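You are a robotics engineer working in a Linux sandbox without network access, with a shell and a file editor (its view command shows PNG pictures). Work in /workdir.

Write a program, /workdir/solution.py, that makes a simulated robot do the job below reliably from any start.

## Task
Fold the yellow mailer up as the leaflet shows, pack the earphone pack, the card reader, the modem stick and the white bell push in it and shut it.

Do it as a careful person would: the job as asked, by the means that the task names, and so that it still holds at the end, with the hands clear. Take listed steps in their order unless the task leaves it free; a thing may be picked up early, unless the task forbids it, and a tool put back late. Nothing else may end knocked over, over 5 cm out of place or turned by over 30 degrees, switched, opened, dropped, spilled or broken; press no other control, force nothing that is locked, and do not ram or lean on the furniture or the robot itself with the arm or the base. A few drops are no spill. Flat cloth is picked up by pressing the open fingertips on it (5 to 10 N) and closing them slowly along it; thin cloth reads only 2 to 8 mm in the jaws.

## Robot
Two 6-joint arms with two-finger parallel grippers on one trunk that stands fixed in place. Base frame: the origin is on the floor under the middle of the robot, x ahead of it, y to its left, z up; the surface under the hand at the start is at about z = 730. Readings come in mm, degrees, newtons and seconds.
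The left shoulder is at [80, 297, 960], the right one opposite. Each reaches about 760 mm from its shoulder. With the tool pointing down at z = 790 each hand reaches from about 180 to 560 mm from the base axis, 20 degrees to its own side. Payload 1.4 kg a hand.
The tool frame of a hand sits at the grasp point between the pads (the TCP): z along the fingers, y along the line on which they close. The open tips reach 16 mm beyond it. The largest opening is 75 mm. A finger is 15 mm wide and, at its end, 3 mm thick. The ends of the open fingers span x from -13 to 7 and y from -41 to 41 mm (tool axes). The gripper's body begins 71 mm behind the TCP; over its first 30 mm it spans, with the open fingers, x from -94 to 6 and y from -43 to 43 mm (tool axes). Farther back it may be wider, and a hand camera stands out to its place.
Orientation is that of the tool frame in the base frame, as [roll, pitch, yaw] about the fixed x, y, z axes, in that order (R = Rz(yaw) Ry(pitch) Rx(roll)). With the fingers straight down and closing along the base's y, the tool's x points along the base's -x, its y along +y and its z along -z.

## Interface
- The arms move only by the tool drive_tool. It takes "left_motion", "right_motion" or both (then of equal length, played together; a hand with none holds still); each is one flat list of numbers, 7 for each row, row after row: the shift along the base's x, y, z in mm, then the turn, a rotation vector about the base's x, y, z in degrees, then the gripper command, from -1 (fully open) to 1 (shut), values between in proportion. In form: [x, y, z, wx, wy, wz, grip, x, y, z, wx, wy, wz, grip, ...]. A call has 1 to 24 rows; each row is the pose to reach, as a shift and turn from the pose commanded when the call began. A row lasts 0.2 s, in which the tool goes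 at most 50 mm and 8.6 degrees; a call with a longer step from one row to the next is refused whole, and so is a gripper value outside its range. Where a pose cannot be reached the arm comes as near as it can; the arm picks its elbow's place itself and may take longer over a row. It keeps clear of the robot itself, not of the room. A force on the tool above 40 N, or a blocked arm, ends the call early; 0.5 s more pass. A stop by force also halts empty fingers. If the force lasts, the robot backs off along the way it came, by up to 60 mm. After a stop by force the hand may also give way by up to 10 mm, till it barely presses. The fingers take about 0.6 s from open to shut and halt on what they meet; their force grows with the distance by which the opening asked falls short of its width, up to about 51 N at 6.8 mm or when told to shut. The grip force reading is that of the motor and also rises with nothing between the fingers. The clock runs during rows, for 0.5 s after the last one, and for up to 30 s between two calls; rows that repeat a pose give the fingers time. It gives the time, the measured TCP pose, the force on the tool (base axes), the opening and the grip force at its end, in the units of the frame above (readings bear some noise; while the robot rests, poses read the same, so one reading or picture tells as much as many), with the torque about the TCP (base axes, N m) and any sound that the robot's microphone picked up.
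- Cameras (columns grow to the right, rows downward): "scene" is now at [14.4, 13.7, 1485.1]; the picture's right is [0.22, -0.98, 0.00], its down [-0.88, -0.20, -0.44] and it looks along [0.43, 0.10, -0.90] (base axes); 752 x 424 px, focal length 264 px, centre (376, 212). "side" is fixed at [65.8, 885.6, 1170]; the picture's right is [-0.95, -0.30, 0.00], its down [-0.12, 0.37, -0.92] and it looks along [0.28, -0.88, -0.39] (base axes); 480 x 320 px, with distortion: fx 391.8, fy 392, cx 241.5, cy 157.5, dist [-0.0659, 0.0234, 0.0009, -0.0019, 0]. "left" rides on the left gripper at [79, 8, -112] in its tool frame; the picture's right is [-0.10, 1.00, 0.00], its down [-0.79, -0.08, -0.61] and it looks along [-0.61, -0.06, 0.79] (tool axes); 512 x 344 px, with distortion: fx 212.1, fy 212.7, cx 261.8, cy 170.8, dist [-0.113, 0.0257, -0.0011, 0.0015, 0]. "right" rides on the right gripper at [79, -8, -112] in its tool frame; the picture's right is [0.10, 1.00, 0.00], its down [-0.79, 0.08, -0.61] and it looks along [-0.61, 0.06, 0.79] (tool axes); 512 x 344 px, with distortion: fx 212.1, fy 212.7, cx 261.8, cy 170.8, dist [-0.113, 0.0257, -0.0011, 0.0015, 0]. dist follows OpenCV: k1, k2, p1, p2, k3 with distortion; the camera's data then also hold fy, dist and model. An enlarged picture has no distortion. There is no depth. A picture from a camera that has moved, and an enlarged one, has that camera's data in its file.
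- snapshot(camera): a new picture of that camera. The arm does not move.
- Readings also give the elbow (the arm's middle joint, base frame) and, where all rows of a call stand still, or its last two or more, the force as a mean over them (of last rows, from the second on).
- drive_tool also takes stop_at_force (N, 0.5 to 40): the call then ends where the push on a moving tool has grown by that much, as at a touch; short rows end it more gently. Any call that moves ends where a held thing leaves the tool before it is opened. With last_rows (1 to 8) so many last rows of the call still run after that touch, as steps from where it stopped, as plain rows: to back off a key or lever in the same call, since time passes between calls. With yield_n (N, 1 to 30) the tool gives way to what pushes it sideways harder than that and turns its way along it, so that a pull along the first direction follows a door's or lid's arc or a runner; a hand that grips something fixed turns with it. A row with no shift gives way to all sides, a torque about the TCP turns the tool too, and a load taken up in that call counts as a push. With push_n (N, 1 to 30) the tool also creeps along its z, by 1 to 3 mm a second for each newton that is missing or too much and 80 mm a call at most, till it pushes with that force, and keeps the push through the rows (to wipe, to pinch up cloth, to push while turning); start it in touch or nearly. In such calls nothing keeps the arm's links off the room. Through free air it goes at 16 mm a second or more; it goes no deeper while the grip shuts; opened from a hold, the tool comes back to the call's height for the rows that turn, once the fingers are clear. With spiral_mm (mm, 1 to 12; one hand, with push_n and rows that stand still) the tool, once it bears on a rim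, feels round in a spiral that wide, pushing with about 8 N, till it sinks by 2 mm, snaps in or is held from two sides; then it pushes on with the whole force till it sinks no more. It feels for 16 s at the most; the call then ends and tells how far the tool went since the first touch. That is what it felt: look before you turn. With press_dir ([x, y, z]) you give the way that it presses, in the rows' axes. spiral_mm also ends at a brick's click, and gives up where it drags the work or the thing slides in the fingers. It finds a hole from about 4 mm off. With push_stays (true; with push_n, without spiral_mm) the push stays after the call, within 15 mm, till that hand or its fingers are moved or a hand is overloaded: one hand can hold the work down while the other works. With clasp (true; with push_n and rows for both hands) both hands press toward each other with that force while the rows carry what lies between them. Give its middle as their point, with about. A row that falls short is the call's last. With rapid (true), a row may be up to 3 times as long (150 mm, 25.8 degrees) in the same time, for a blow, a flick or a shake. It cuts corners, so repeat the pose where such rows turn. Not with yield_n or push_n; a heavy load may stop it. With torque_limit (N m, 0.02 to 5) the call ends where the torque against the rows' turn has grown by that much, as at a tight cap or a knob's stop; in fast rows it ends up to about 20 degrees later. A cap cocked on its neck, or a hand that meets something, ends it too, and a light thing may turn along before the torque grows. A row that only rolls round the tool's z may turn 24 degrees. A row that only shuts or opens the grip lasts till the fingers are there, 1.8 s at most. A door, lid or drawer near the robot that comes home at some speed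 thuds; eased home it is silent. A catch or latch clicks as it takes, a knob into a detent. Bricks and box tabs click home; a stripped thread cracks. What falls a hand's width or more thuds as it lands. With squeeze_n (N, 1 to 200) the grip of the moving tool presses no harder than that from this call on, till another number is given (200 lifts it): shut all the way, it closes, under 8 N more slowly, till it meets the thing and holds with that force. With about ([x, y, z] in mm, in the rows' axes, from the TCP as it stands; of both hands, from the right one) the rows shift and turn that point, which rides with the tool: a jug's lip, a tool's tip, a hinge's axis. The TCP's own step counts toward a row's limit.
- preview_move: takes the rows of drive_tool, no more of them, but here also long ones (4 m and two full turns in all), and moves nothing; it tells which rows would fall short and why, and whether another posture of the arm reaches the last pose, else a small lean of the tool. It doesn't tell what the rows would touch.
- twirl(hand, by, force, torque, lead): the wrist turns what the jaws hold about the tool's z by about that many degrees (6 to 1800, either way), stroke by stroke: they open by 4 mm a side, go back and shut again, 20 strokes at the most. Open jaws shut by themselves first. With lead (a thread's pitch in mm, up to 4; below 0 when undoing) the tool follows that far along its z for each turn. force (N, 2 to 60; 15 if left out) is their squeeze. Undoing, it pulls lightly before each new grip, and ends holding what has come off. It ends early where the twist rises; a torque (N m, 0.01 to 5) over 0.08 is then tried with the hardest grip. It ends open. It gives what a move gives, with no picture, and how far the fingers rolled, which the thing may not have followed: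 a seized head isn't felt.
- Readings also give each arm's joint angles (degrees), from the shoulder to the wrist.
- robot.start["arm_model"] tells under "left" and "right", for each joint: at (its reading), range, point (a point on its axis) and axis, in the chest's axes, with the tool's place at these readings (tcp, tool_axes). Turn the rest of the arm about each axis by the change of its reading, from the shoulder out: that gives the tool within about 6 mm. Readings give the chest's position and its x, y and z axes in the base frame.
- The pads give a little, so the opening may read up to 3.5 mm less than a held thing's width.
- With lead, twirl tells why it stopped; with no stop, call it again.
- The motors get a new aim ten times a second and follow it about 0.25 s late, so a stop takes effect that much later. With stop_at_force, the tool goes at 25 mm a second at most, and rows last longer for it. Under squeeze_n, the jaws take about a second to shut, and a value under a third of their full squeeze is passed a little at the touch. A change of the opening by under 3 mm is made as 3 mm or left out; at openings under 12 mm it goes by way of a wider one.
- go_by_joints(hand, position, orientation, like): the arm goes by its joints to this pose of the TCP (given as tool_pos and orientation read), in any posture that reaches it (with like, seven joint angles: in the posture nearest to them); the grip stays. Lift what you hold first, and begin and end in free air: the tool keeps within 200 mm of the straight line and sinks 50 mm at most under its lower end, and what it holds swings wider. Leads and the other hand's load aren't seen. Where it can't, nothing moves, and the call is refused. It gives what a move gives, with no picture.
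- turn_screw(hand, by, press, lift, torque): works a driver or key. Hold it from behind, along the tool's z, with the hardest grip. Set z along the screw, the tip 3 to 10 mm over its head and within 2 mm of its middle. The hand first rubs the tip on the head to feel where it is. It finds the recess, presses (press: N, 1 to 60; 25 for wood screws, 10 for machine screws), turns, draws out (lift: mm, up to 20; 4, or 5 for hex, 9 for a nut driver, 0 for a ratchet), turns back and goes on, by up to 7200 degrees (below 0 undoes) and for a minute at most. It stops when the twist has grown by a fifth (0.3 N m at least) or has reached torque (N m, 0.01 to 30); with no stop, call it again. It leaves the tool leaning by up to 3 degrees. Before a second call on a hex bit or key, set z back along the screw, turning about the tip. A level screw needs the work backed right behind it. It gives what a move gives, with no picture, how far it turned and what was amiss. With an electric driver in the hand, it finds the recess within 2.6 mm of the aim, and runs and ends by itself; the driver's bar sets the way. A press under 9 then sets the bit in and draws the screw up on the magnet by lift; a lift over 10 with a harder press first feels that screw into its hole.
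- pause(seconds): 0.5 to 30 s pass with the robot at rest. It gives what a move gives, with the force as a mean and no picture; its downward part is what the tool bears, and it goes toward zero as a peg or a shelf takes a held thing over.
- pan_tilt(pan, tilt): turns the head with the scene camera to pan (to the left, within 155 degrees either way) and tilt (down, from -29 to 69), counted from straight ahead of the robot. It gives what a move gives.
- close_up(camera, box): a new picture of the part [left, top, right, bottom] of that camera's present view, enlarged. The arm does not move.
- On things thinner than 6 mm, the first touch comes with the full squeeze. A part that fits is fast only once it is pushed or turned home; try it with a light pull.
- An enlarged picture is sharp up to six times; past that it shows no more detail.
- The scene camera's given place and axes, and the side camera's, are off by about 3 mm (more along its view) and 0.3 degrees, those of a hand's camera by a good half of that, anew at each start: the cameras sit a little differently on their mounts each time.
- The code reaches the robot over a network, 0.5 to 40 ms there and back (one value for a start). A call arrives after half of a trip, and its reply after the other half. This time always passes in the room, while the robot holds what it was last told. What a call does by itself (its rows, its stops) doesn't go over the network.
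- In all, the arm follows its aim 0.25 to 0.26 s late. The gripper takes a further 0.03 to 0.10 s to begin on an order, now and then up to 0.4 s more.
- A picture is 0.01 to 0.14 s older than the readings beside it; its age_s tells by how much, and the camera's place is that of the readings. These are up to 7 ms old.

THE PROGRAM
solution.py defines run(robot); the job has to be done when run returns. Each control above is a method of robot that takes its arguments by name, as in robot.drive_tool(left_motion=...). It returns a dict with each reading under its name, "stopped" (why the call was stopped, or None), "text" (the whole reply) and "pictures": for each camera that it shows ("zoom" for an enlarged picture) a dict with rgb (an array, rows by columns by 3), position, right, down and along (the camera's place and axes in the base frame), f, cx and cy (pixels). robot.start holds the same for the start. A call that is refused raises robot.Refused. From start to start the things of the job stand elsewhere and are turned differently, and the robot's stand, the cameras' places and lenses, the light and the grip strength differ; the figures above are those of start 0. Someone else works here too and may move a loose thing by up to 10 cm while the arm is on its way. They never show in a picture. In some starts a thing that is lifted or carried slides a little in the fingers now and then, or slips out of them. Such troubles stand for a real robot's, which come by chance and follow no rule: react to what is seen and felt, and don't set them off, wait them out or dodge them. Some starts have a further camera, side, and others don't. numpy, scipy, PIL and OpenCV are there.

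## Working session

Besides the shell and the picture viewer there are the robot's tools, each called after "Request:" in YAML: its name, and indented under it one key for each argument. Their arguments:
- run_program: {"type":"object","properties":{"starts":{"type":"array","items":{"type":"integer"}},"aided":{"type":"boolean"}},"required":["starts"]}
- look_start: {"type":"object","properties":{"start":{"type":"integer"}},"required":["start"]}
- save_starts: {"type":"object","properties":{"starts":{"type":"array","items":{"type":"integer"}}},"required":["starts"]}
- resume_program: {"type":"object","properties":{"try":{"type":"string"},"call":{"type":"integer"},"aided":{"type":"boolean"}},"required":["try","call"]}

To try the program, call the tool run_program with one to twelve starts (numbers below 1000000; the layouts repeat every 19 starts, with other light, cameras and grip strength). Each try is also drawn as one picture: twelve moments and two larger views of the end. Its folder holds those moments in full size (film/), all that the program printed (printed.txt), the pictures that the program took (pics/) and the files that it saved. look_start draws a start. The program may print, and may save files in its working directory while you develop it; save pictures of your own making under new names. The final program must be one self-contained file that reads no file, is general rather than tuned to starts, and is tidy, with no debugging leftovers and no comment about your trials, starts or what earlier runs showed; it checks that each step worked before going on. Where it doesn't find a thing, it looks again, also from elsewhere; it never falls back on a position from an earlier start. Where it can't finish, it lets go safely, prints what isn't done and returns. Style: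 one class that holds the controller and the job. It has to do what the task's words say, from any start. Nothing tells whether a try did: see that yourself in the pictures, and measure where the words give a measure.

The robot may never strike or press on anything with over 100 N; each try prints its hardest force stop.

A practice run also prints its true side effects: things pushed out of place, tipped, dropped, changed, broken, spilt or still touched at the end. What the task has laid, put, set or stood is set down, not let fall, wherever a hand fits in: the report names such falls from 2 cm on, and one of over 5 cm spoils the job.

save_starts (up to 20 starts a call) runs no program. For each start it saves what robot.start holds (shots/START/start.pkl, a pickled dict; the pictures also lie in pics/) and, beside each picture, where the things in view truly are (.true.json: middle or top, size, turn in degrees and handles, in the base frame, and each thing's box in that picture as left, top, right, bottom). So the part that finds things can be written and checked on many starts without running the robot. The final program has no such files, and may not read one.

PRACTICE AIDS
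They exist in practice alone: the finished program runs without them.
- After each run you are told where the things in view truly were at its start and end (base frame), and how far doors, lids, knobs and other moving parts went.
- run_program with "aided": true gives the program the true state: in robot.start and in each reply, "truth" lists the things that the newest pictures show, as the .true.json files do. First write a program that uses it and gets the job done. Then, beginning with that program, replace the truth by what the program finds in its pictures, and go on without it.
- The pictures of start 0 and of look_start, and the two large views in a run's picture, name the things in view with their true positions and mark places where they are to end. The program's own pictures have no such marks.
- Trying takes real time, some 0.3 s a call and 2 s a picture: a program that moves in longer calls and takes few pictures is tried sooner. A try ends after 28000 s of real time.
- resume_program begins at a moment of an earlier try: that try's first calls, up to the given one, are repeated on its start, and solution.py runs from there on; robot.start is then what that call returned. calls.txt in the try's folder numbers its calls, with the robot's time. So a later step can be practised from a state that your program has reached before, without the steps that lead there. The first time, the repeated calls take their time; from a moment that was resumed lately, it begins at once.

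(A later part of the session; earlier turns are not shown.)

View /workdir/v/sc0.png

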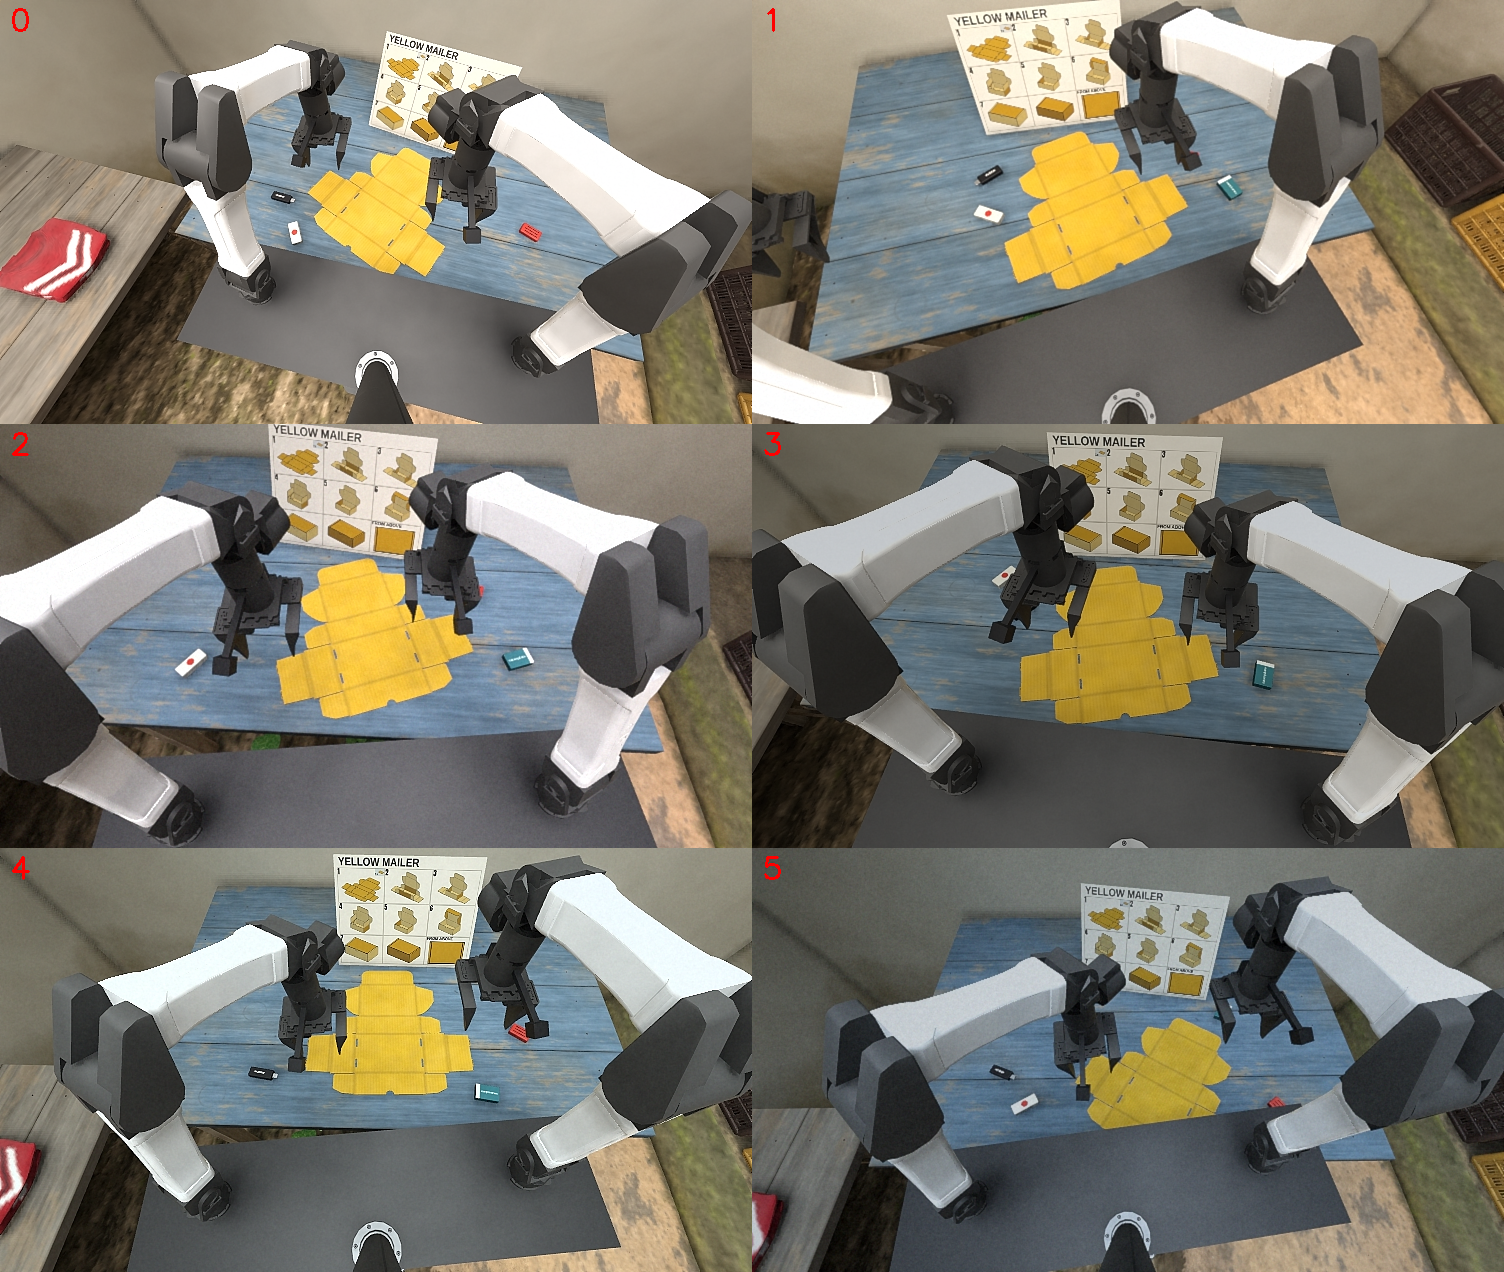

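View /workdir/v/sc6.png

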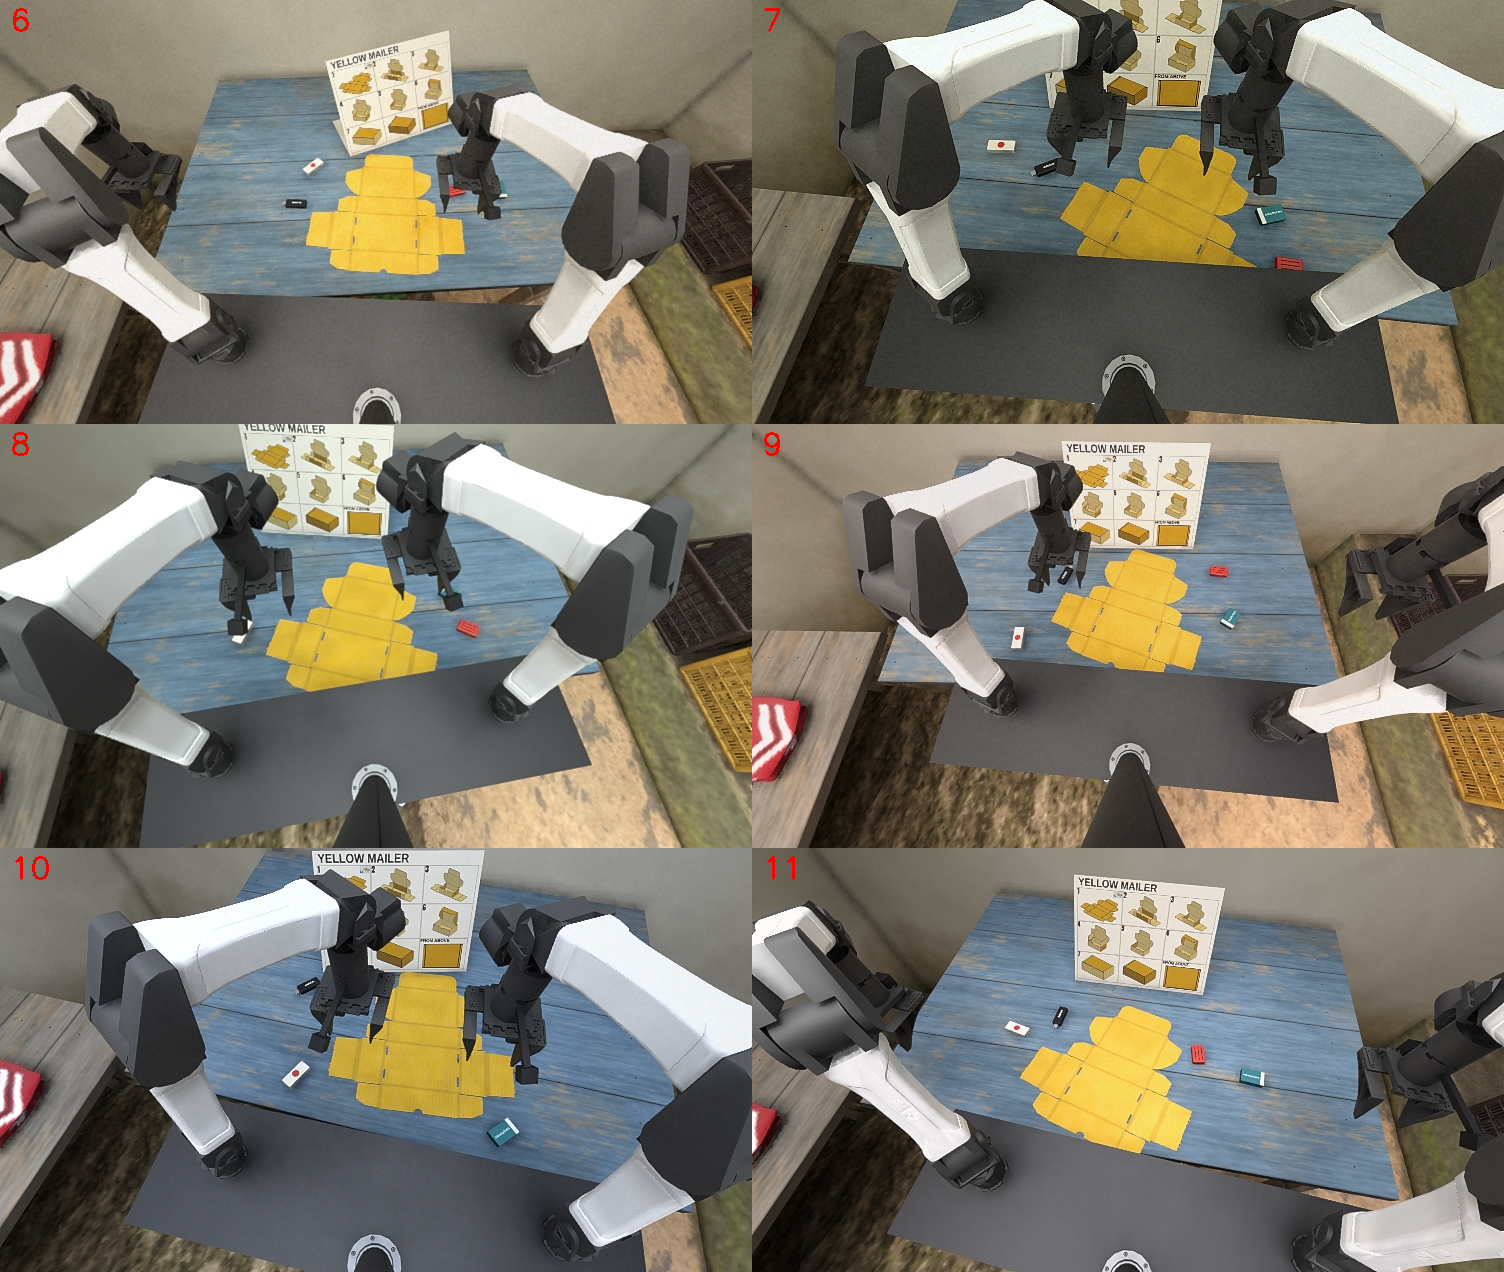

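View /workdir/v/sc12.png

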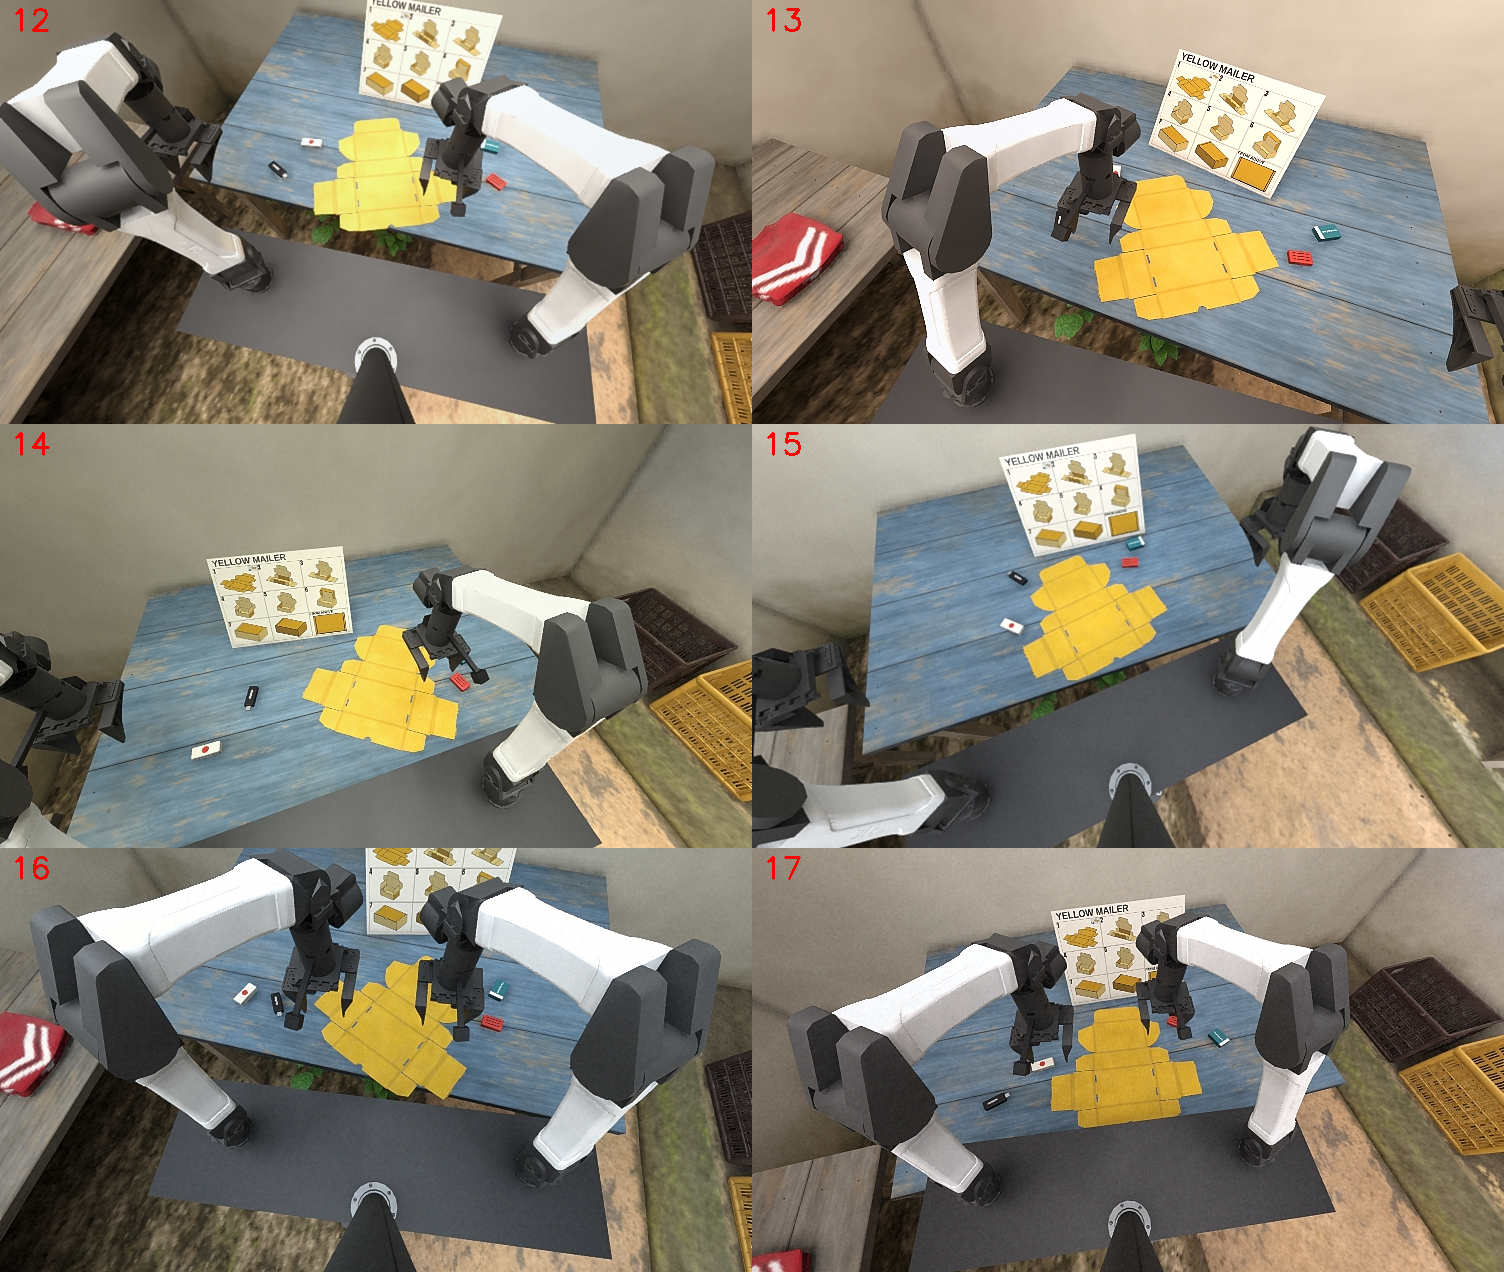

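```bash
cd /workdir; python3 -c "import mujoco; print(mujoco.__version__)"; python3 -m pip list 2>/dev/null | head -50; which gcc g++ cc
cat > solution.py <<'E'
import numpy as np, cv2, json
def run(robot):
    print([m for m in dir(robot) if not m.startswith('_')])
    print(json.dumps(robot.start.get('truth')))
    r=robot.drive_tool(left_motion=sum([[0,40*i,10*i,0,0,0,-1] for i in range(1,8)],[]),right_motion=sum([[0,-40*i,10*i,0,0,0,-1] for i in range(1,8)],[]))
    print(r['text']); print(list(r), list(r['pictures']))
    r=robot.snapshot(camera='scene'); print(r['text'])
    for box in ([190,0,380,140],[200,20,290,70],[260,15,350,65],[205,55,295,105],[270,50,360,100],[215,90,305,140],[280,85,370,135],[240,125,450,295],[250,200,350,295],[340,160,440,260],[260,125,390,215]):
        r=robot.close_up(camera='scene',box=box); print(r['text'], {k:(v.shape if k=='rgb' else v) for k,v in r['pictures']['zoom'].items()})
    print(json.dumps(r.get('truth')))
E
```

```text
3.10.0which: no gcc in (/usr/local/sbin:/usr/local/bin:/usr/sbin:/usr/bin:/sbin:/bin)
which: no g++ in (/usr/local/sbin:/usr/local/bin:/usr/sbin:/usr/bin:/sbin:/bin)
which: no cc in (/usr/local/sbin:/usr/local/bin:/usr/sbin:/usr/bin:/sbin:/bin)
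```

Request:
run_program:
  starts: [1]
  aided: true

```text
start 1: the program ran to its end; ended at 2 s after 13 calls; force stops 0; side effects: none; picture: runs/002_start1/film.png
truly, at the start (base frame, mm): yellow mailer middle [362.0, -62.0, 731.0], turned -83.0 degrees; earphone pack middle [345.0, -421.0, 738.0], turned -170.0 degrees; yellow mailer inside top [366.0, -62.0, 733.0], turned -83.0 degrees; card reader middle [473.0, -358.0, 738.0], turned 61.0 degrees; modem stick middle [595.0, 179.0, 738.0], turned 110.0 degrees; white bell push middle [476.0, 193.0, 739.0], turned -128.0 degrees; yellow mailer right outer wall middle [377.0, -191.0, 731.0], turned to 0.0 degrees (shut 90.0, open 0.0); yellow mailer right wall top middle [381.0, -226.0, 731.0], turned to 0.0 degrees (shut 90.0, open 0.0); yellow mailer right front ear middle [285.0, -195.0, 731.0], turned to -0.0 degrees (shut 90.0, open 0.0); yellow mailer right inner wall middle [385.0, -260.0, 731.0], turned to 0.0 degrees (shut 90.0, open 0.0); yellow mailer right back ear middle [467.0, -173.0, 731.0], turned to 0.0 degrees (shut 90.0, open 0.0); yellow mailer front wall middle [270.0, -73.0, 731.0], turned to 0.0 degrees (shut 90.0, open 0.0); yellow mailer back wall middle [454.0, -51.0, 731.0], turned to -0.0 degrees (shut 90.0, open 0.0); yellow mailer right lid wing middle [559.0, -150.0, 731.0], turned to 0.0 degrees (shut 90.0, open 0.0); yellow mailer lid middle [545.0, -41.0, 731.0], turned to -0.0 degrees (shut 90.0, open 0.0); yellow mailer left front ear middle [256.0, 48.0, 731.0], turned to -0.0 degrees (shut 90.0, open 0.0)
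truly, at the end (base frame, mm): yellow mailer middle [362.0, -62.0, 731.0], turned -83.0 degrees; earphone pack middle [345.0, -421.0, 738.0], turned -170.0 degrees; yellow mailer inside top [366.0, -62.0, 733.0], turned -83.0 degrees; card reader middle [473.0, -358.0, 738.0], turned 61.0 degrees; modem stick middle [595.0, 179.0, 738.0], turned 110.0 degrees; white bell push middle [476.0, 193.0, 739.0], turned -128.0 degrees; yellow mailer right inner wall middle [385.0, -260.0, 731.0], turned to 0.0 degrees (shut 90.0, open 0.0); yellow mailer right wall top middle [381.0, -226.0, 731.0], turned to 0.0 degrees (shut 90.0, open 0.0); yellow mailer right outer wall middle [377.0, -191.0, 731.0], turned to 0.0 degrees (shut 90.0, open 0.0); yellow mailer right front ear middle [285.0, -195.0, 731.0], turned to -0.0 degrees (shut 90.0, open 0.0); yellow mailer right back ear middle [467.0, -173.0, 731.0], turned to 0.0 degrees (shut 90.0, open 0.0); yellow mailer front wall middle [270.0, -73.0, 731.0], turned to 0.0 degrees (shut 90.0, open 0.0); yellow mailer right lid wing middle [559.0, -150.0, 731.0], turned to 0.0 degrees (shut 90.0, open 0.0); yellow mailer back wall middle [454.0, -51.0, 731.0], turned to -0.0 degrees (shut 90.0, open 0.0); folded red t-shirt middle [118.0, 893.0, 761.0], turned -4.0 degrees
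truly, parts that move: yellow mailer right outer wall turns from 90 (shut) to 0 (open) degrees: 0 at the start, 0 to 0 on the way, 0 at the end; yellow mailer right wall top turns from 90 (shut) to 0 (open) degrees: 0 at the start, 0 to 0 on the way, 0 at the end; yellow mailer right front ear turns from 90 (shut) to 0 (open) degrees: -0 at the start, -0 to -0 on the way, -0 at the end; yellow mailer right inner wall turns from 90 (shut) to 0 (open) degrees: 0 at the start, 0 to 0 on the way, 0 at the end; yellow mailer right back ear turns from 90 (shut) to 0 (open) degrees: 0 at the start, 0 to 0 on the way, 0 at the end; yellow mailer front wall turns from 90 (shut) to 0 (open) degrees: 0 at the start, 0 to 0 on the way, 0 at the end; yellow mailer back wall turns from 90 (shut) to 0 (open) degrees: -0 at the start, -0 to -0 on the way, -0 at the end; yellow mailer right lid wing turns from 90 (shut) to 0 (open) degrees: 0 at the start, 0 to 0 on the way, 0 at the end
one pack", "centre": [345.0, -421.0, 738.0], "size": [60.0, 40.0, 17.0], "yaw": -170.0, "tilt": 0, "foot_top_z": [730.0, 747.0]}, {"name": "yellow mailer inside", "top": [366.0, -62.0, 733.0], "size": [152.0, 96.0], "yaw": -83.0}, {"name": "card reader", "centre": [473.0, -358.0, 738.0], "size": [58.0, 36.0, 16.0], "yaw": 61.0, "tilt": 0, "foot_top_z": [730.0, 746.0]}, {"name": "modem stick", "centre": [595.0, 179.0, 738.0], "size": [78.0, 28.0, 16.0], "yaw": 110.0, "tilt": 0, "foot_top_z": [730.0, 746.0]}, {"name": "white bell push", "centre": [476.0, 193.0, 739.0], "size": [70.0, 30.0, 18.0], "yaw": -128.0, "tilt": 0, "foot_top_z": [730.0, 748.0]}, {"name": "yellow mailer right inner wall", "centre": [385.0, -260.0, 731.0], "handles": [[388.0, -283.0, 731.0]], "moves": "turns", "axis": [-0.99, -0.12,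 0.0], "pivot": [382.0, -229.0, 731.0], "now": 0.0, "shut_open": [90.0, 0.0]}, {"name": "yellow mailer right wall top", "centre": [381.0, -226.0, 731.0], "moves": "turns", "axis": [-0.99, -0.12, 0.0], "pivot": [381.0, -222.0, 731.0], "now": 0.0, "shut_open": [90.0, 0.0]}, {"name": "yellow mailer right outer wall", "centre": [377.0, -191.0, 731.0], "moves": "turns", "axis": [-0.99, -0.12, 0.0], "pivot": [373.0, -160.0, 731.0], "now": 0.0, "shut_open": [90.0, 0.0]}, {"name": "yellow mailer right front ear", "centre": [285.0, -195.0, 731.0], "handles": [[292.0, -216.0, 731.0]], "moves": "turns", "axis": [-0.99, -0.12, 0.0], "pivot": [280.0, -168.0, 731.0], "now": -0.0, "shut_open": [90.0, 0.0]}, {"name": "yellow mailer right back ear", "centre": [467.0, -173.0, 731.0], "handles": [[466.0, -195.0, 731.0]], "moves": "turns", "axis": [-0.99, -0.12, 0.0], "pivot": [466.0, -146.0, 731.0], "now": 0.0, "shut_open": [90.0, 0.0]}, {"name": "yellow mailer front wall", "centre": [270.0, -73.0, 731.0], "moves": "turns", "axis": [-0.12, 0.99, 0.0], "pivot": [301.0, -70.0, 731.0], "now": 0.0, "shut_open": [90.0, 0.0]}, {"name": "yellow mailer right lid wing", "centre": [559.0, -150.0, 731.0], "handles": [[574.0, -171.0, 731.0]], "moves": "turns", "axis": [-0.99, -0.12, 0.0], "pivot": [554.0, -127.0, 731.0], "now": 0.0, "shut_open": [90.0, 0.0]}, {"name": "yellow mailer back wall", "centre": [454.0, -51.0, 731.0], "moves": "turns", "axis": [0.12, -0.99, 0.0], "pivot": [423.0, -55.0, 731.0], "now": -0.0, "shut_open": [90.0, 0.0]}, {"name": "folded red t-shirt", "centre": [118.0, 893.0, 761.0], "size": [215.0, 244.0, 21.0], "yaw": -4.0, "tilt": 0, "foot_top_z": [749.0, 773.0]}]
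```

```bash
cd /workdir; ls -R runs/002_start1; cat runs/002_start1/calls.txt; cut -c1-600 runs/002_start1/printed.txt | head -80
```

```text
runs/002_start1:
calls.txt
film
film.png
pics
printed.txt
solution.py

runs/002_start1/film:
00_0s.png
01_0s.png
02_0s.png
03_1s.png
04_1s.png
05_1s.png
06_1s.png
07_1s.png
08_1s.png
09_2s.png
10_2s.png
11_2s.png

runs/002_start1/pics:
000_left.json
000_left.png
000_right.json
000_right.png
000_scene.json
000_scene.png
000_side.json
000_side.png
002_scene.json
002_scene.png
003_zoom.json
003_zoom.png
004_zoom.json
004_zoom.png
005_zoom.json
005_zoom.png
006_zoom.json
006_zoom.png
007_zoom.json
007_zoom.png
008_zoom.json
008_zoom.png
009_zoom.json
009_zoom.png
010_zoom.json
010_zoom.png
011_zoom.json
011_zoom.png
012_zoom.json
012_zoom.png
013_zoom.json
013_zoom.png
1 1.4 s drive_tool
2 1.4 s snapshot
3 1.5 s close_up
4 1.5 s close_up
5 1.6 s close_up
6 1.6 s close_up
7 1.7 s close_up
8 1.7 s close_up
9 1.8 s close_up
10 1.8 s close_up
11 1.9 s close_up
12 1.9 s close_up
13 2.0 s close_up
['Refused', 'start']
[{"name": "yellow mailer", "centre": [362.0, -62.0, 731.0], "size": [196.0, 123.0, 3.0], "yaw": -83.0, "tilt": 0, "foot_top_z": [730.0, 733.0]}, {"name": "earphone pack", "centre": [345.0, -421.0, 738.0], "size": [60.0, 40.0, 17.0], "yaw": -170.0, "tilt": 0, "foot_top_z": [730.0, 747.0]}, {"name": "yellow mailer inside", "top": [366.0, -62.0, 733.0], "size": [152.0, 96.0], "yaw": -83.0}, {"name": "card reader", "centre": [473.0, -358.0, 738.0], "size": [58.0, 36.0, 16.0], "yaw": 61.0, "tilt": 0, "foot_top_z": [730.0, 746.0]}, {"name": "modem stick", "centre": [595.0, 179.0, 738.0], "size": [78
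clock: 1.4
left_tool_pos: [363.9, 583.7, 972.2]
left_orientation: [178.3, 1.0, -179.4]
left_contact_force: [-6.5, -5.8, -3.2]
left_moment: [0.12, -0.04, 0.03]
left_opening: 75.0
left_grasp_force: 0.1
left_joint angles: [-39.0, 41.6, 0.0, 49.3, 87.2, 90.7, -38.4]
left_elbow: [212.0, 423.0, 1156.9]
left hand out of reach, approached as far as the arm can: row 4 (row 4: joint 4 at its end (1 is at the shoulder); short by 42.0 mm and 0.0 degrees)
right_tool_pos: [339.7, -358.0, 1004.9]
right_orientation: [179.6, 0.3, 179.8]
right_contact_force: [-7.9, 2.9, -4.5]
right_moment: [-0.05, -0.07, -0.05]
right_opening: 75.0
right_grasp_force: 0.0
right_joint angles: [-10.4, 12.5, 0.0, 85.0, 82.3, 89.6, -10.2]
right_elbow: [136.2, -313.9, 1218.0]
left joints allow a turn about the tool's z of: [80.0, 0.0]
right joints allow a turn about the tool's z of: [130.0, -110.0]
chest position: [0.1, 0.1, 960.0]
chest axes: [[1.0, 0.0, 0.0], [0.0, 1.0, 0.0], [0.0, 0.0, 1.0]]
head pan, tilt: [-18.9, 63.5]
['stopped', 'text', 'clock', 'left_tool_pos', 'left_orientation', 'left_contact_force', 'left_moment', 'left_opening', 'left_grasp_force', 'left_joint angles', 'left_elbow', 'left hand out of reach, approached as far as the arm can', 'right_tool_pos', 'right_orientation', 'right_contact_force', 'right_moment', 'right_opening', 'right_grasp_force', 'right_joint angles', 'right_elbow', "left joints allow a turn about the tool's z of", "right joints allow a turn about the tool's z of", 'chest position', 'chest axes', 'head pan, tilt', 'truth', 'pictures'] []
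taken
3.03 times; it has an f, cx and cy of its own {'position': array([  13.1,  -20.2, 1485.6]), 'right': array([-0.3247, -0.9458,  0.    ]), 'down': array([-0.8464,  0.2905, -0.4462]), 'along': array([ 0.4221, -0.1449, -0.8949]), 'f': 987.5, 'cx': 651.6, 'cy': 642.1, 'age_s': 0.041, 'rgb': (424, 752, 3)}
8.35 times; it has an f, cx and cy of its own {'position': array([  13.1,  -20.3, 1485.6]), 'right': array([-0.3247, -0.9458,  0.    ]), 'down': array([-0.8464,  0.2906, -0.4462]), 'along': array([ 0.4221, -0.1449, -0.8949]), 'f': 2724.4, 'cx': 1470.6, 'cy': 1607.4, 'age_s': 0.024, 'rgb': (424, 752, 3)}
8.35 times; it has an f, cx and cy of its own {'position': array([  13.2,  -20.3, 1485.6]), 'right': array([-0.3247, -0.9458,  0.    ]), 'down': array([-0.8464,  0.2906, -0.4462]), 'along': array([ 0.4221, -0.1449, -0.8949]), 'f': 2724.4, 'cx': 969.2, 'cy': 1649.2, 'age_s': 0.04, 'rgb': (424, 752, 3)}
8.35 times; it has an f, cx and cy of its own {'position': array([  13.1,  -20.3, 1485.6]), 'right': array([-0.3247, -0.9458,  0.    ]), 'down': array([-0.8464,  0.2905, -0.4462]), 'along': array([ 0.4221, -0.1449, -0.8949]), 'f': 2724.4, 'cx': 1428.8, 'cy': 1314.9, 'age_s': 0.033, 'rgb': (424, 752, 3)}
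8.35 times; it has an f, cx and cy of its own {'position': array([  13.1,  -20.3, 1485.6]), 'right': array([-0.3247, -0.9458,  0.    ]), 'down': array([-0.8464,  0.2906, -0.4462]), 'along': array([ 0.4221, -0.1449, -0.8949]), 'f': 2724.4, 'cx': 885.7, 'cy': 1356.7, 'age_s': 0.016, 'rgb': (424, 752, 3)}
8.35 times; it has an f, cx and cy of its own {'position': array([  13.1,  -20.3, 1485.6]), 'right': array([-0.3247, -0.9458,  0.    ]), 'down': array([-0.8464,  0.2905, -0.4462]), 'along': array([ 0.4221, -0.1449, -0.8949]), 'f': 2724.4, 'cx': 1345.2, 'cy': 1022.5, 'age_s': 0.043, 'rgb': (424, 752, 3)}
8.35 times; it has an f, cx and cy of its own {'position': array([  13.1,  -20.3, 1485.6]), 'right': array([-0.3247, -0.9458,  0.    ]), 'down': array([-0.8464,  0.2905, -0.4462]), 'along': array([ 0.4221, -0.1449, -0.8949]), 'f': 2724.4, 'cx': 802.1, 'cy': 1064.3, 'age_s': 0.026, 'rgb': (424, 752, 3)}
2.49 times; it has an f, cx and cy of its own {'position': array([  13.1,  -20.3, 1485.6]), 'right': array([-0.3247, -0.9458,  0.    ]), 'down': array([-0.8464,  0.2905, -0.4462]), 'along': array([ 0.4221, -0.1449, -0.8949]), 'f': 813.2, 'cx': 453.3, 'cy': 217.0, 'age_s': 0.043, 'rgb': (424, 752, 3)}
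4.46 times; it has an f, cx and cy of its own {'position': array([  13.1,  -20.3, 1485.6]), 'right': array([-0.3247, -0.9458,  0.    ]), 'down': array([-0.8464,  0.2905, -0.4462]), 'along': array([ 0.4221, -0.1449, -0.8949]), 'f': 1455.3, 'cx': 715.2, 'cy': 53.6, 'age_s': 0.036, 'rgb': (424, 752, 3)}
4.24 times; it has an f, cx and cy of its own {'position': array([  13.1,  -20.3, 1485.6]), 'right': array([-0.3247, -0.9458,  0.    ]), 'down': array([-0.8464,  0.2905, -0.4462]), 'along': array([ 0.4221, -0.1449, -0.8949]), 'f': 1382.5, 'cx': 316.6, 'cy': 220.5, 'age_s': 0.019, 'rgb': (424, 752, 3)}
4.71 times; it has an f, cx and cy of its own {'position': array([  13.1,  -20.3, 1485.6]), 'right': array([-0.3247, -0.9458,  0.    ]), 'down': array([-0.8464,  0.2905, -0.4462]), 'along': array([ 0.4221, -0.1449, -0.8949]), 'f': 1536.1, 'cx': 616.3, 'cy': 409.9, 'age_s': 0.045, 'rgb': (424, 752, 3)}
[{"name": "yellow mailer", "centre": [362.0, -62.0, 731.0], "size": [196.0, 123.0, 3.0], "yaw": -83.0, "tilt": 0, "foot_top_z": [730.0, 733.0]}, {"name": "earphone pack", "centre": [345.0, -421.0, 738.0], "size": [60.0, 40.0, 17.0], "yaw": -170.0, "tilt": 0, "foot_top_z": [730.0, 747.0]}, {"name": "yellow mailer inside", "top": [366.0, -62.0, 733.0], "size": [152.0, 96.0], "yaw": -83.0}, {"name": "card reader", "centre": [473.0, -358.0, 738.0], "size": [58.0, 36.0, 16.0], "yaw": 61.0, "tilt": 0, "foot_top_z": [730.0, 746.0]}, {"name": "modem stick", "centre": [595.0, 179.0, 738.0], "size": [78
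```

```bash
cd /workdir; cat > mont.py <<'E'
import sys,cv2,numpy as np,os
def mont(files,out,cols=2,w=752,h=None,labels=None):
    ims=[]
    for i,f in enumerate(files):
        im=cv2.imread(f) if isinstance(f,str) else f
        hh=h or int(w*424/752)
        s=min(w/im.shape[1],hh/im.shape[0])
        im=cv2.resize(im,None,fx=s,fy=s,interpolation=cv2.INTER_AREA if s<1 else cv2.INTER_CUBIC)
        c=np.zeros((hh,w,3),np.uint8); c[:min(hh,im.shape[0]),:min(w,im.shape[1])]=im[:hh,:w]
        lab=labels[i] if labels else (os.path.basename(f)[:-4] if isinstance(f,str) else '')
        cv2.putText(c,lab,(4,14),0,0.5,(0,0,0),3);cv2.putText(c,lab,(4,14),0,0.5,(255,255,255),1)
        ims.append(c)
    while len(ims)%cols: ims.append(ims[0]*0)
    cv2.imwrite(out,np.vstack([np.hstack(ims[i:i+cols]) for i in range(0,len(ims),cols)]))
if __name__=='__main__':
    mont(sys.argv[4:],sys.argv[1],int(sys.argv[2]),int(sys.argv[3]))
E
P=runs/002_start1/pics; python3 mont.py v/a.png 2 752 $P/00[4-9]_zoom.png; python3 mont.py v/b.png 2 752 $P/01[0-3]_zoom.png
```

```text
(no output)
```

View /workdir/v/a.png

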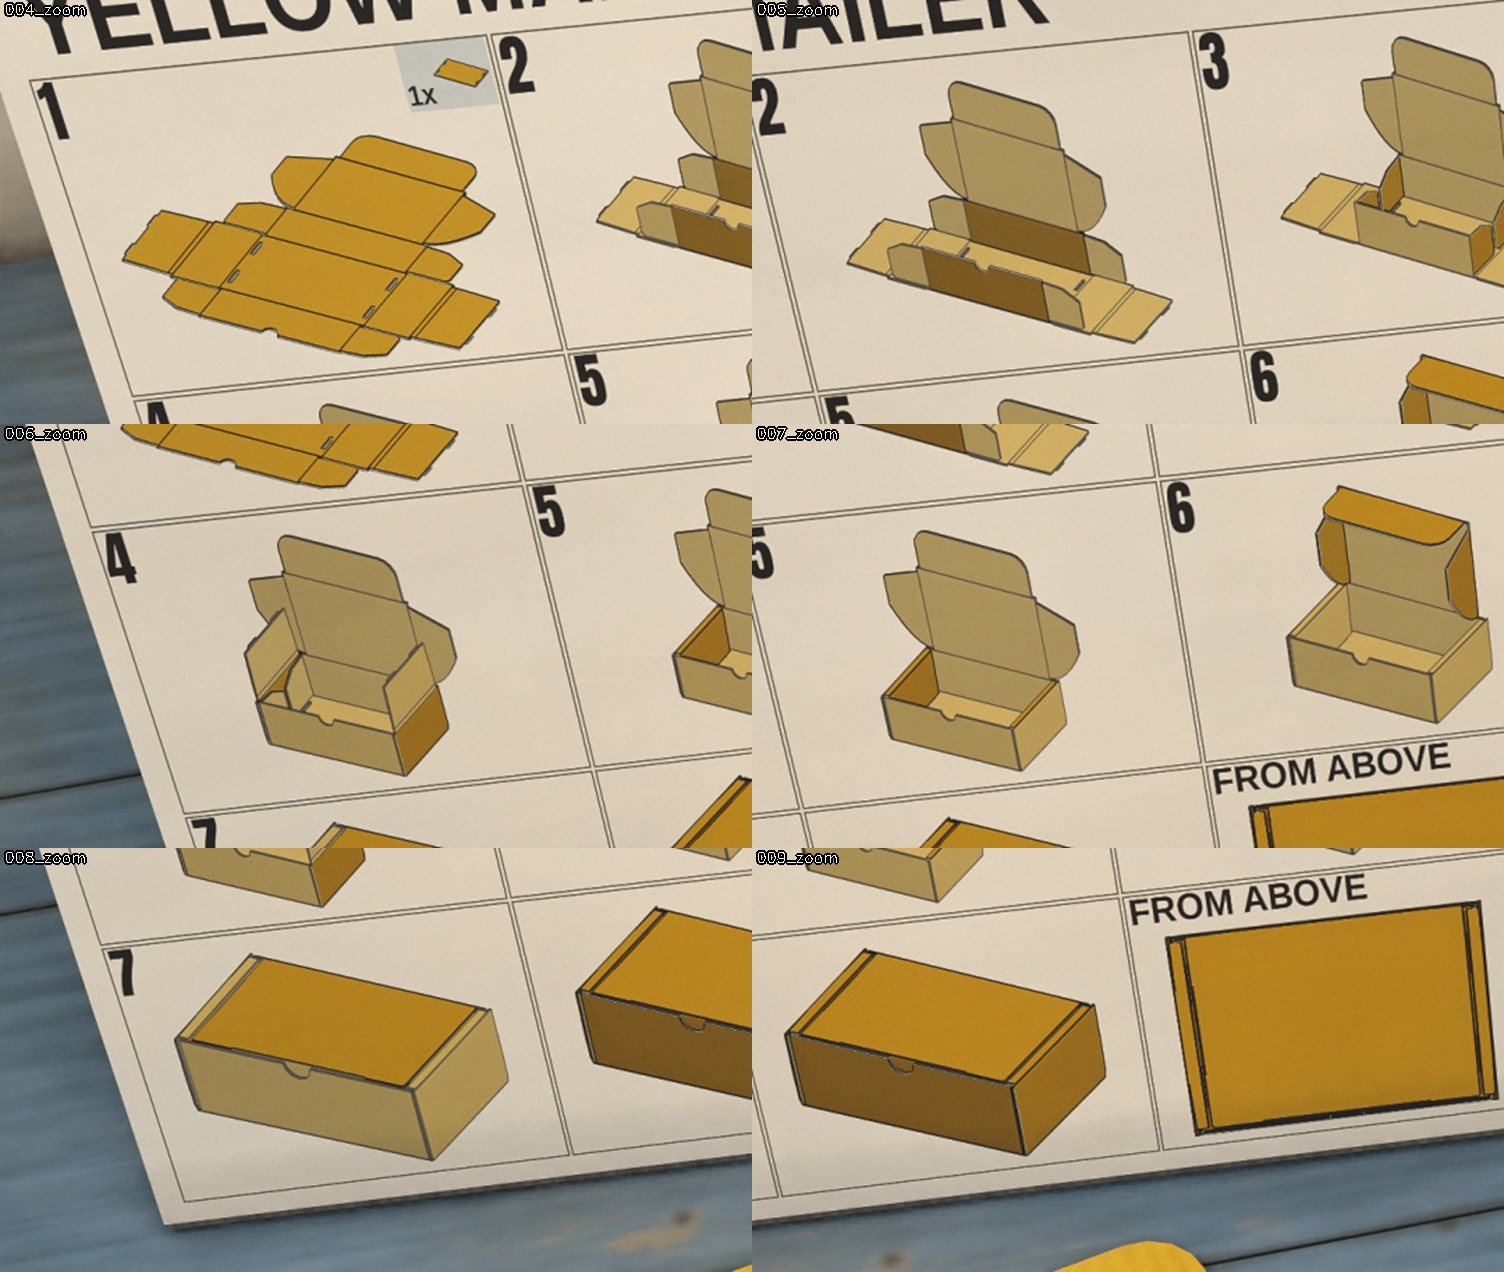

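View /workdir/v/b.png

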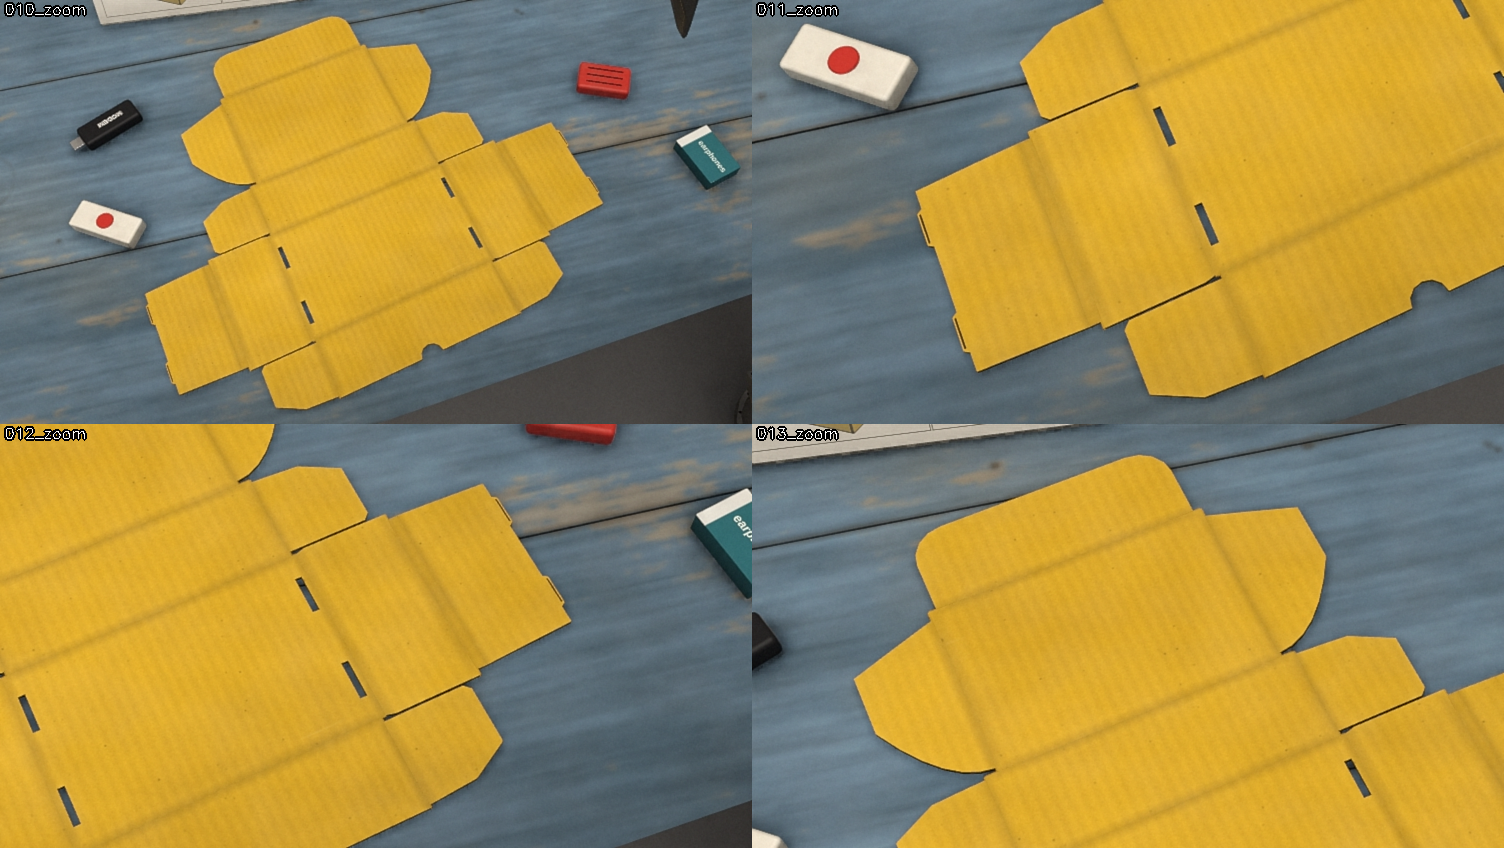

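```bash
cd /workdir; cat > ortho.py <<'E'
import cv2,json,numpy as np
def load(f):
    p=json.load(open(f+'.json')); p={k:(np.array(v) if isinstance(v,list) else v) for k,v in p.items()}; p['rgb']=cv2.imread(f+'.png')[:,:,::-1]; return p
def proj(p,X):
    d=X-p['position']; z=d@p['along']; x=d@p['right']/z; y=d@p['down']/z
    if 'dist' in p:
        k1,k2,p1,p2,k3=p['dist']; r=x*x+y*y; g=1+k1*r+k2*r*r+k3*r**3
        x,y=x*g+2*p1*x*y+p2*(r+2*x*x),y*g+p1*(r+2*y*y)+2*p2*x*y
    return np.stack([p['cx']+p['f']*x,p['cy']+p.get('fy',p['f'])*y],-1)
if __name__=='__main__':
    S=3.0
    a=np.radians(-83+90); ex=np.array([np.cos(a),np.sin(a),0]); ey=np.array([-np.sin(a),np.cos(a),0])
    xs=np.arange(320,-140,-1/S); ys=np.arange(250,-250,-1/S)
    X=np.array([362,-62,733.])+xs[:,None,None]*ex+ys[None,:,None]*ey
    out=None
    for n in (10,11,12,13):
        p=load(f'runs/002_start1/pics/{n:03d}_zoom'); uv=(proj(p,X)-0.5).astype(np.float32)
        im=cv2.remap(p['rgb'][:,:,::-1].copy(),uv[...,0],uv[...,1],cv2.INTER_CUBIC)
        ok=(uv[...,0]>1)&(uv[...,0]<750)&(uv[...,1]>1)&(uv[...,1]<422)
        if out is None: out=im
        else: out[ok]=im[ok]
    cv2.imwrite('v/ortho_raw.png',out)
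    for x in range(-100,320,50):
        r=int((320-x)*S); cv2.line(out,(0,r),(20,r),(0,0,255),1); cv2.putText(out,str(x),(22,r+4),0,0.5,(0,0,255),1)
    for y in range(-250,251,50):
        c=int((250-y)*S); cv2.line(out,(c,0),(c,20),(0,0,255),1); cv2.putText(out,str(y),(c-10,35),0,0.5,(0,0,255),1)
    cv2.imwrite('v/ortho.png',out)
    im=cv2.imread('v/ortho_raw.png').astype(float)
    yel=(im[...,2]+im[...,1])/2-im[...,0]
    m=(yel>62).astype(np.uint8)
    cs,h=cv2.findContours(m,cv2.RETR_CCOMP,cv2.CHAIN_APPROX_NONE)
    for c in cs:
        if cv2.contourArea(c)>400:
            ap=cv2.approxPolyDP(c,1.6,True)[:,0]
            print([(round(float(320-r/S),1),round(float(250-cc/S),1)) for cc,r in ap])
E
python3 ortho.py
```

```text
[(158.3, 244.0), (158.3, 246.0), (156.7, 250.0), (143.3, 250.0), (141.7, 247.7), (141.3, 245.7), (142.0, 242.3), (145.3, 237.7), (149.3, 236.3), (155.3, 238.3)]
[(296.0, 71.3), (290.7, 78.7), (284.0, 82.7), (276.3, 84.3), (242.3, 84.3), (241.3, 85.3), (240.7, 89.3), (234.7, 90.0), (216.3, 140.7), (214.3, 142.7), (175.3, 142.7), (172.0, 141.3), (151.0, 128.0), (137.3, 116.3), (130.0, 107.0), (126.0, 98.7), (124.3, 90.0), (123.0, 89.7), (122.3, 90.3), (122.0, 95.7), (119.3, 98.3), (117.3, 129.0), (104.7, 152.3), (101.7, 154.0), (66.0, 153.7), (61.7, 149.7), (61.7, 98.3), (60.3, 97.3), (59.0, 99.0), (59.0, 101.7), (60.7, 104.7), (61.0, 109.3), (60.0, 163.0), (56.7, 163.7), (55.7, 164.7), (53.0, 230.0), (52.0, 230.7), (42.0, 230.7), (39.7, 233.3), (38.3, 233.7), (19.7, 233.3), (17.0, 230.7), (-22.3, 230.3), (-25.7, 233.3), (-44.7, 233.3), (-48.0, 230.3), (-58.0, 230.3), (-59.0, 229.0), (-61.7, 164.7), (-62.3, 163.7), (-66.0, 163.0), (-66.0, 106.3), (-64.7, 101.3), (-65.7, 97.7), (-67.3, 98.0), (-67.0, 146.0), (-67.7, 150.0), (-72.0, 153.7), (-109.3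, 153.3), (-123.0, 128.7), (-125.0, 98.0), (-127.0, 96.7), (-127.3, 92.3), (-127.0, 13.3), (-126.0, 12.0), (-121.3, 10.7), (-117.7, 7.0), (-116.0, 1.7), (-117.7, -4.3), (-122.0, -8.3), (-126.0, -9.3), (-127.0, -10.3), (-126.7, -93.7), (-124.7, -95.3), (-123.0, -122.7), (-121.7, -128.0), (-111.0, -147.3), (-108.0, -151.0), (-71.3, -151.0), (-70.0, -150.3), (-66.7, -146.7), (-67.0, -95.0), (-65.7, -94.3), (-64.3, -97.0), (-65.7, -102.7), (-65.3, -160.0), (-62.3, -160.7), (-61.0, -162.3), (-58.0, -226.7), (-57.0, -227.7), (-46.7, -228.0), (-44.0, -230.7), (-33.3, -230.0), (-25.3, -230.7), (-22.0, -227.7), (17.0, -227.7), (21.0, -230.7), (29.7, -230.0), (40.0, -230.7), (42.7, -227.7), (52.7, -227.3), (53.7, -226.0), (55.3, -195.0), (56.0, -162.3), (57.0, -160.3), (59.3, -160.3), (60.7, -159.3), (61.3, -105.3), (59.0, -96.3), (60.3, -94.0), (62.0, -94.7), (62.0, -138.3), (62.7, -147.0), (67.3, -150.7), (103.0, -150.7), (105.0, -149.3), (118.0, -125.0), (119.7, -95.0), (122.3, -92.3), (122.3, -87.3), (123.7, -86.0), (125.0, -87.3), (125.7, -93.3), (130.3, -103.3), (137.0, -112.0), (147.7, -121.7), (162.7, -132.0), (175.7, -139.0), (216.0, -138.7), (235.0, -86.0), (241.0, -85.3), (241.7, -81.3), (243.0, -80.3), (279.0, -80.3), (285.3, -78.3), (292.3, -73.3), (296.3, -67.3), (298.3, -57.0), (298.0, 8.7), (298.7, 17.3), (298.0, 23.0), (298.0, 62.0)]
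[(-22.3, 94.7), (-22.3, 91.7), (-25.3, 90.7), (-46.7, 90.7), (-48.0, 92.0), (-48.0, 94.7), (-46.7, 95.7), (-24.0, 95.7)]
[(-22.0, -89.3), (-22.0, -91.7), (-23.7, -92.7), (-46.7, -92.7), (-47.7, -91.3), (-47.0, -88.0), (-23.3, -88.0)]
[(42.3, 91.7), (33.7, 90.7), (17.7, 91.0), (16.7, 94.3), (17.7, 95.7), (40.3, 95.7), (42.0, 95.0)]
[(42.7, -91.7), (40.0, -92.7), (18.0, -92.3), (17.0, -90.0), (17.3, -88.7), (19.0, -87.7), (41.7, -88.0), (42.7, -88.7)]
```

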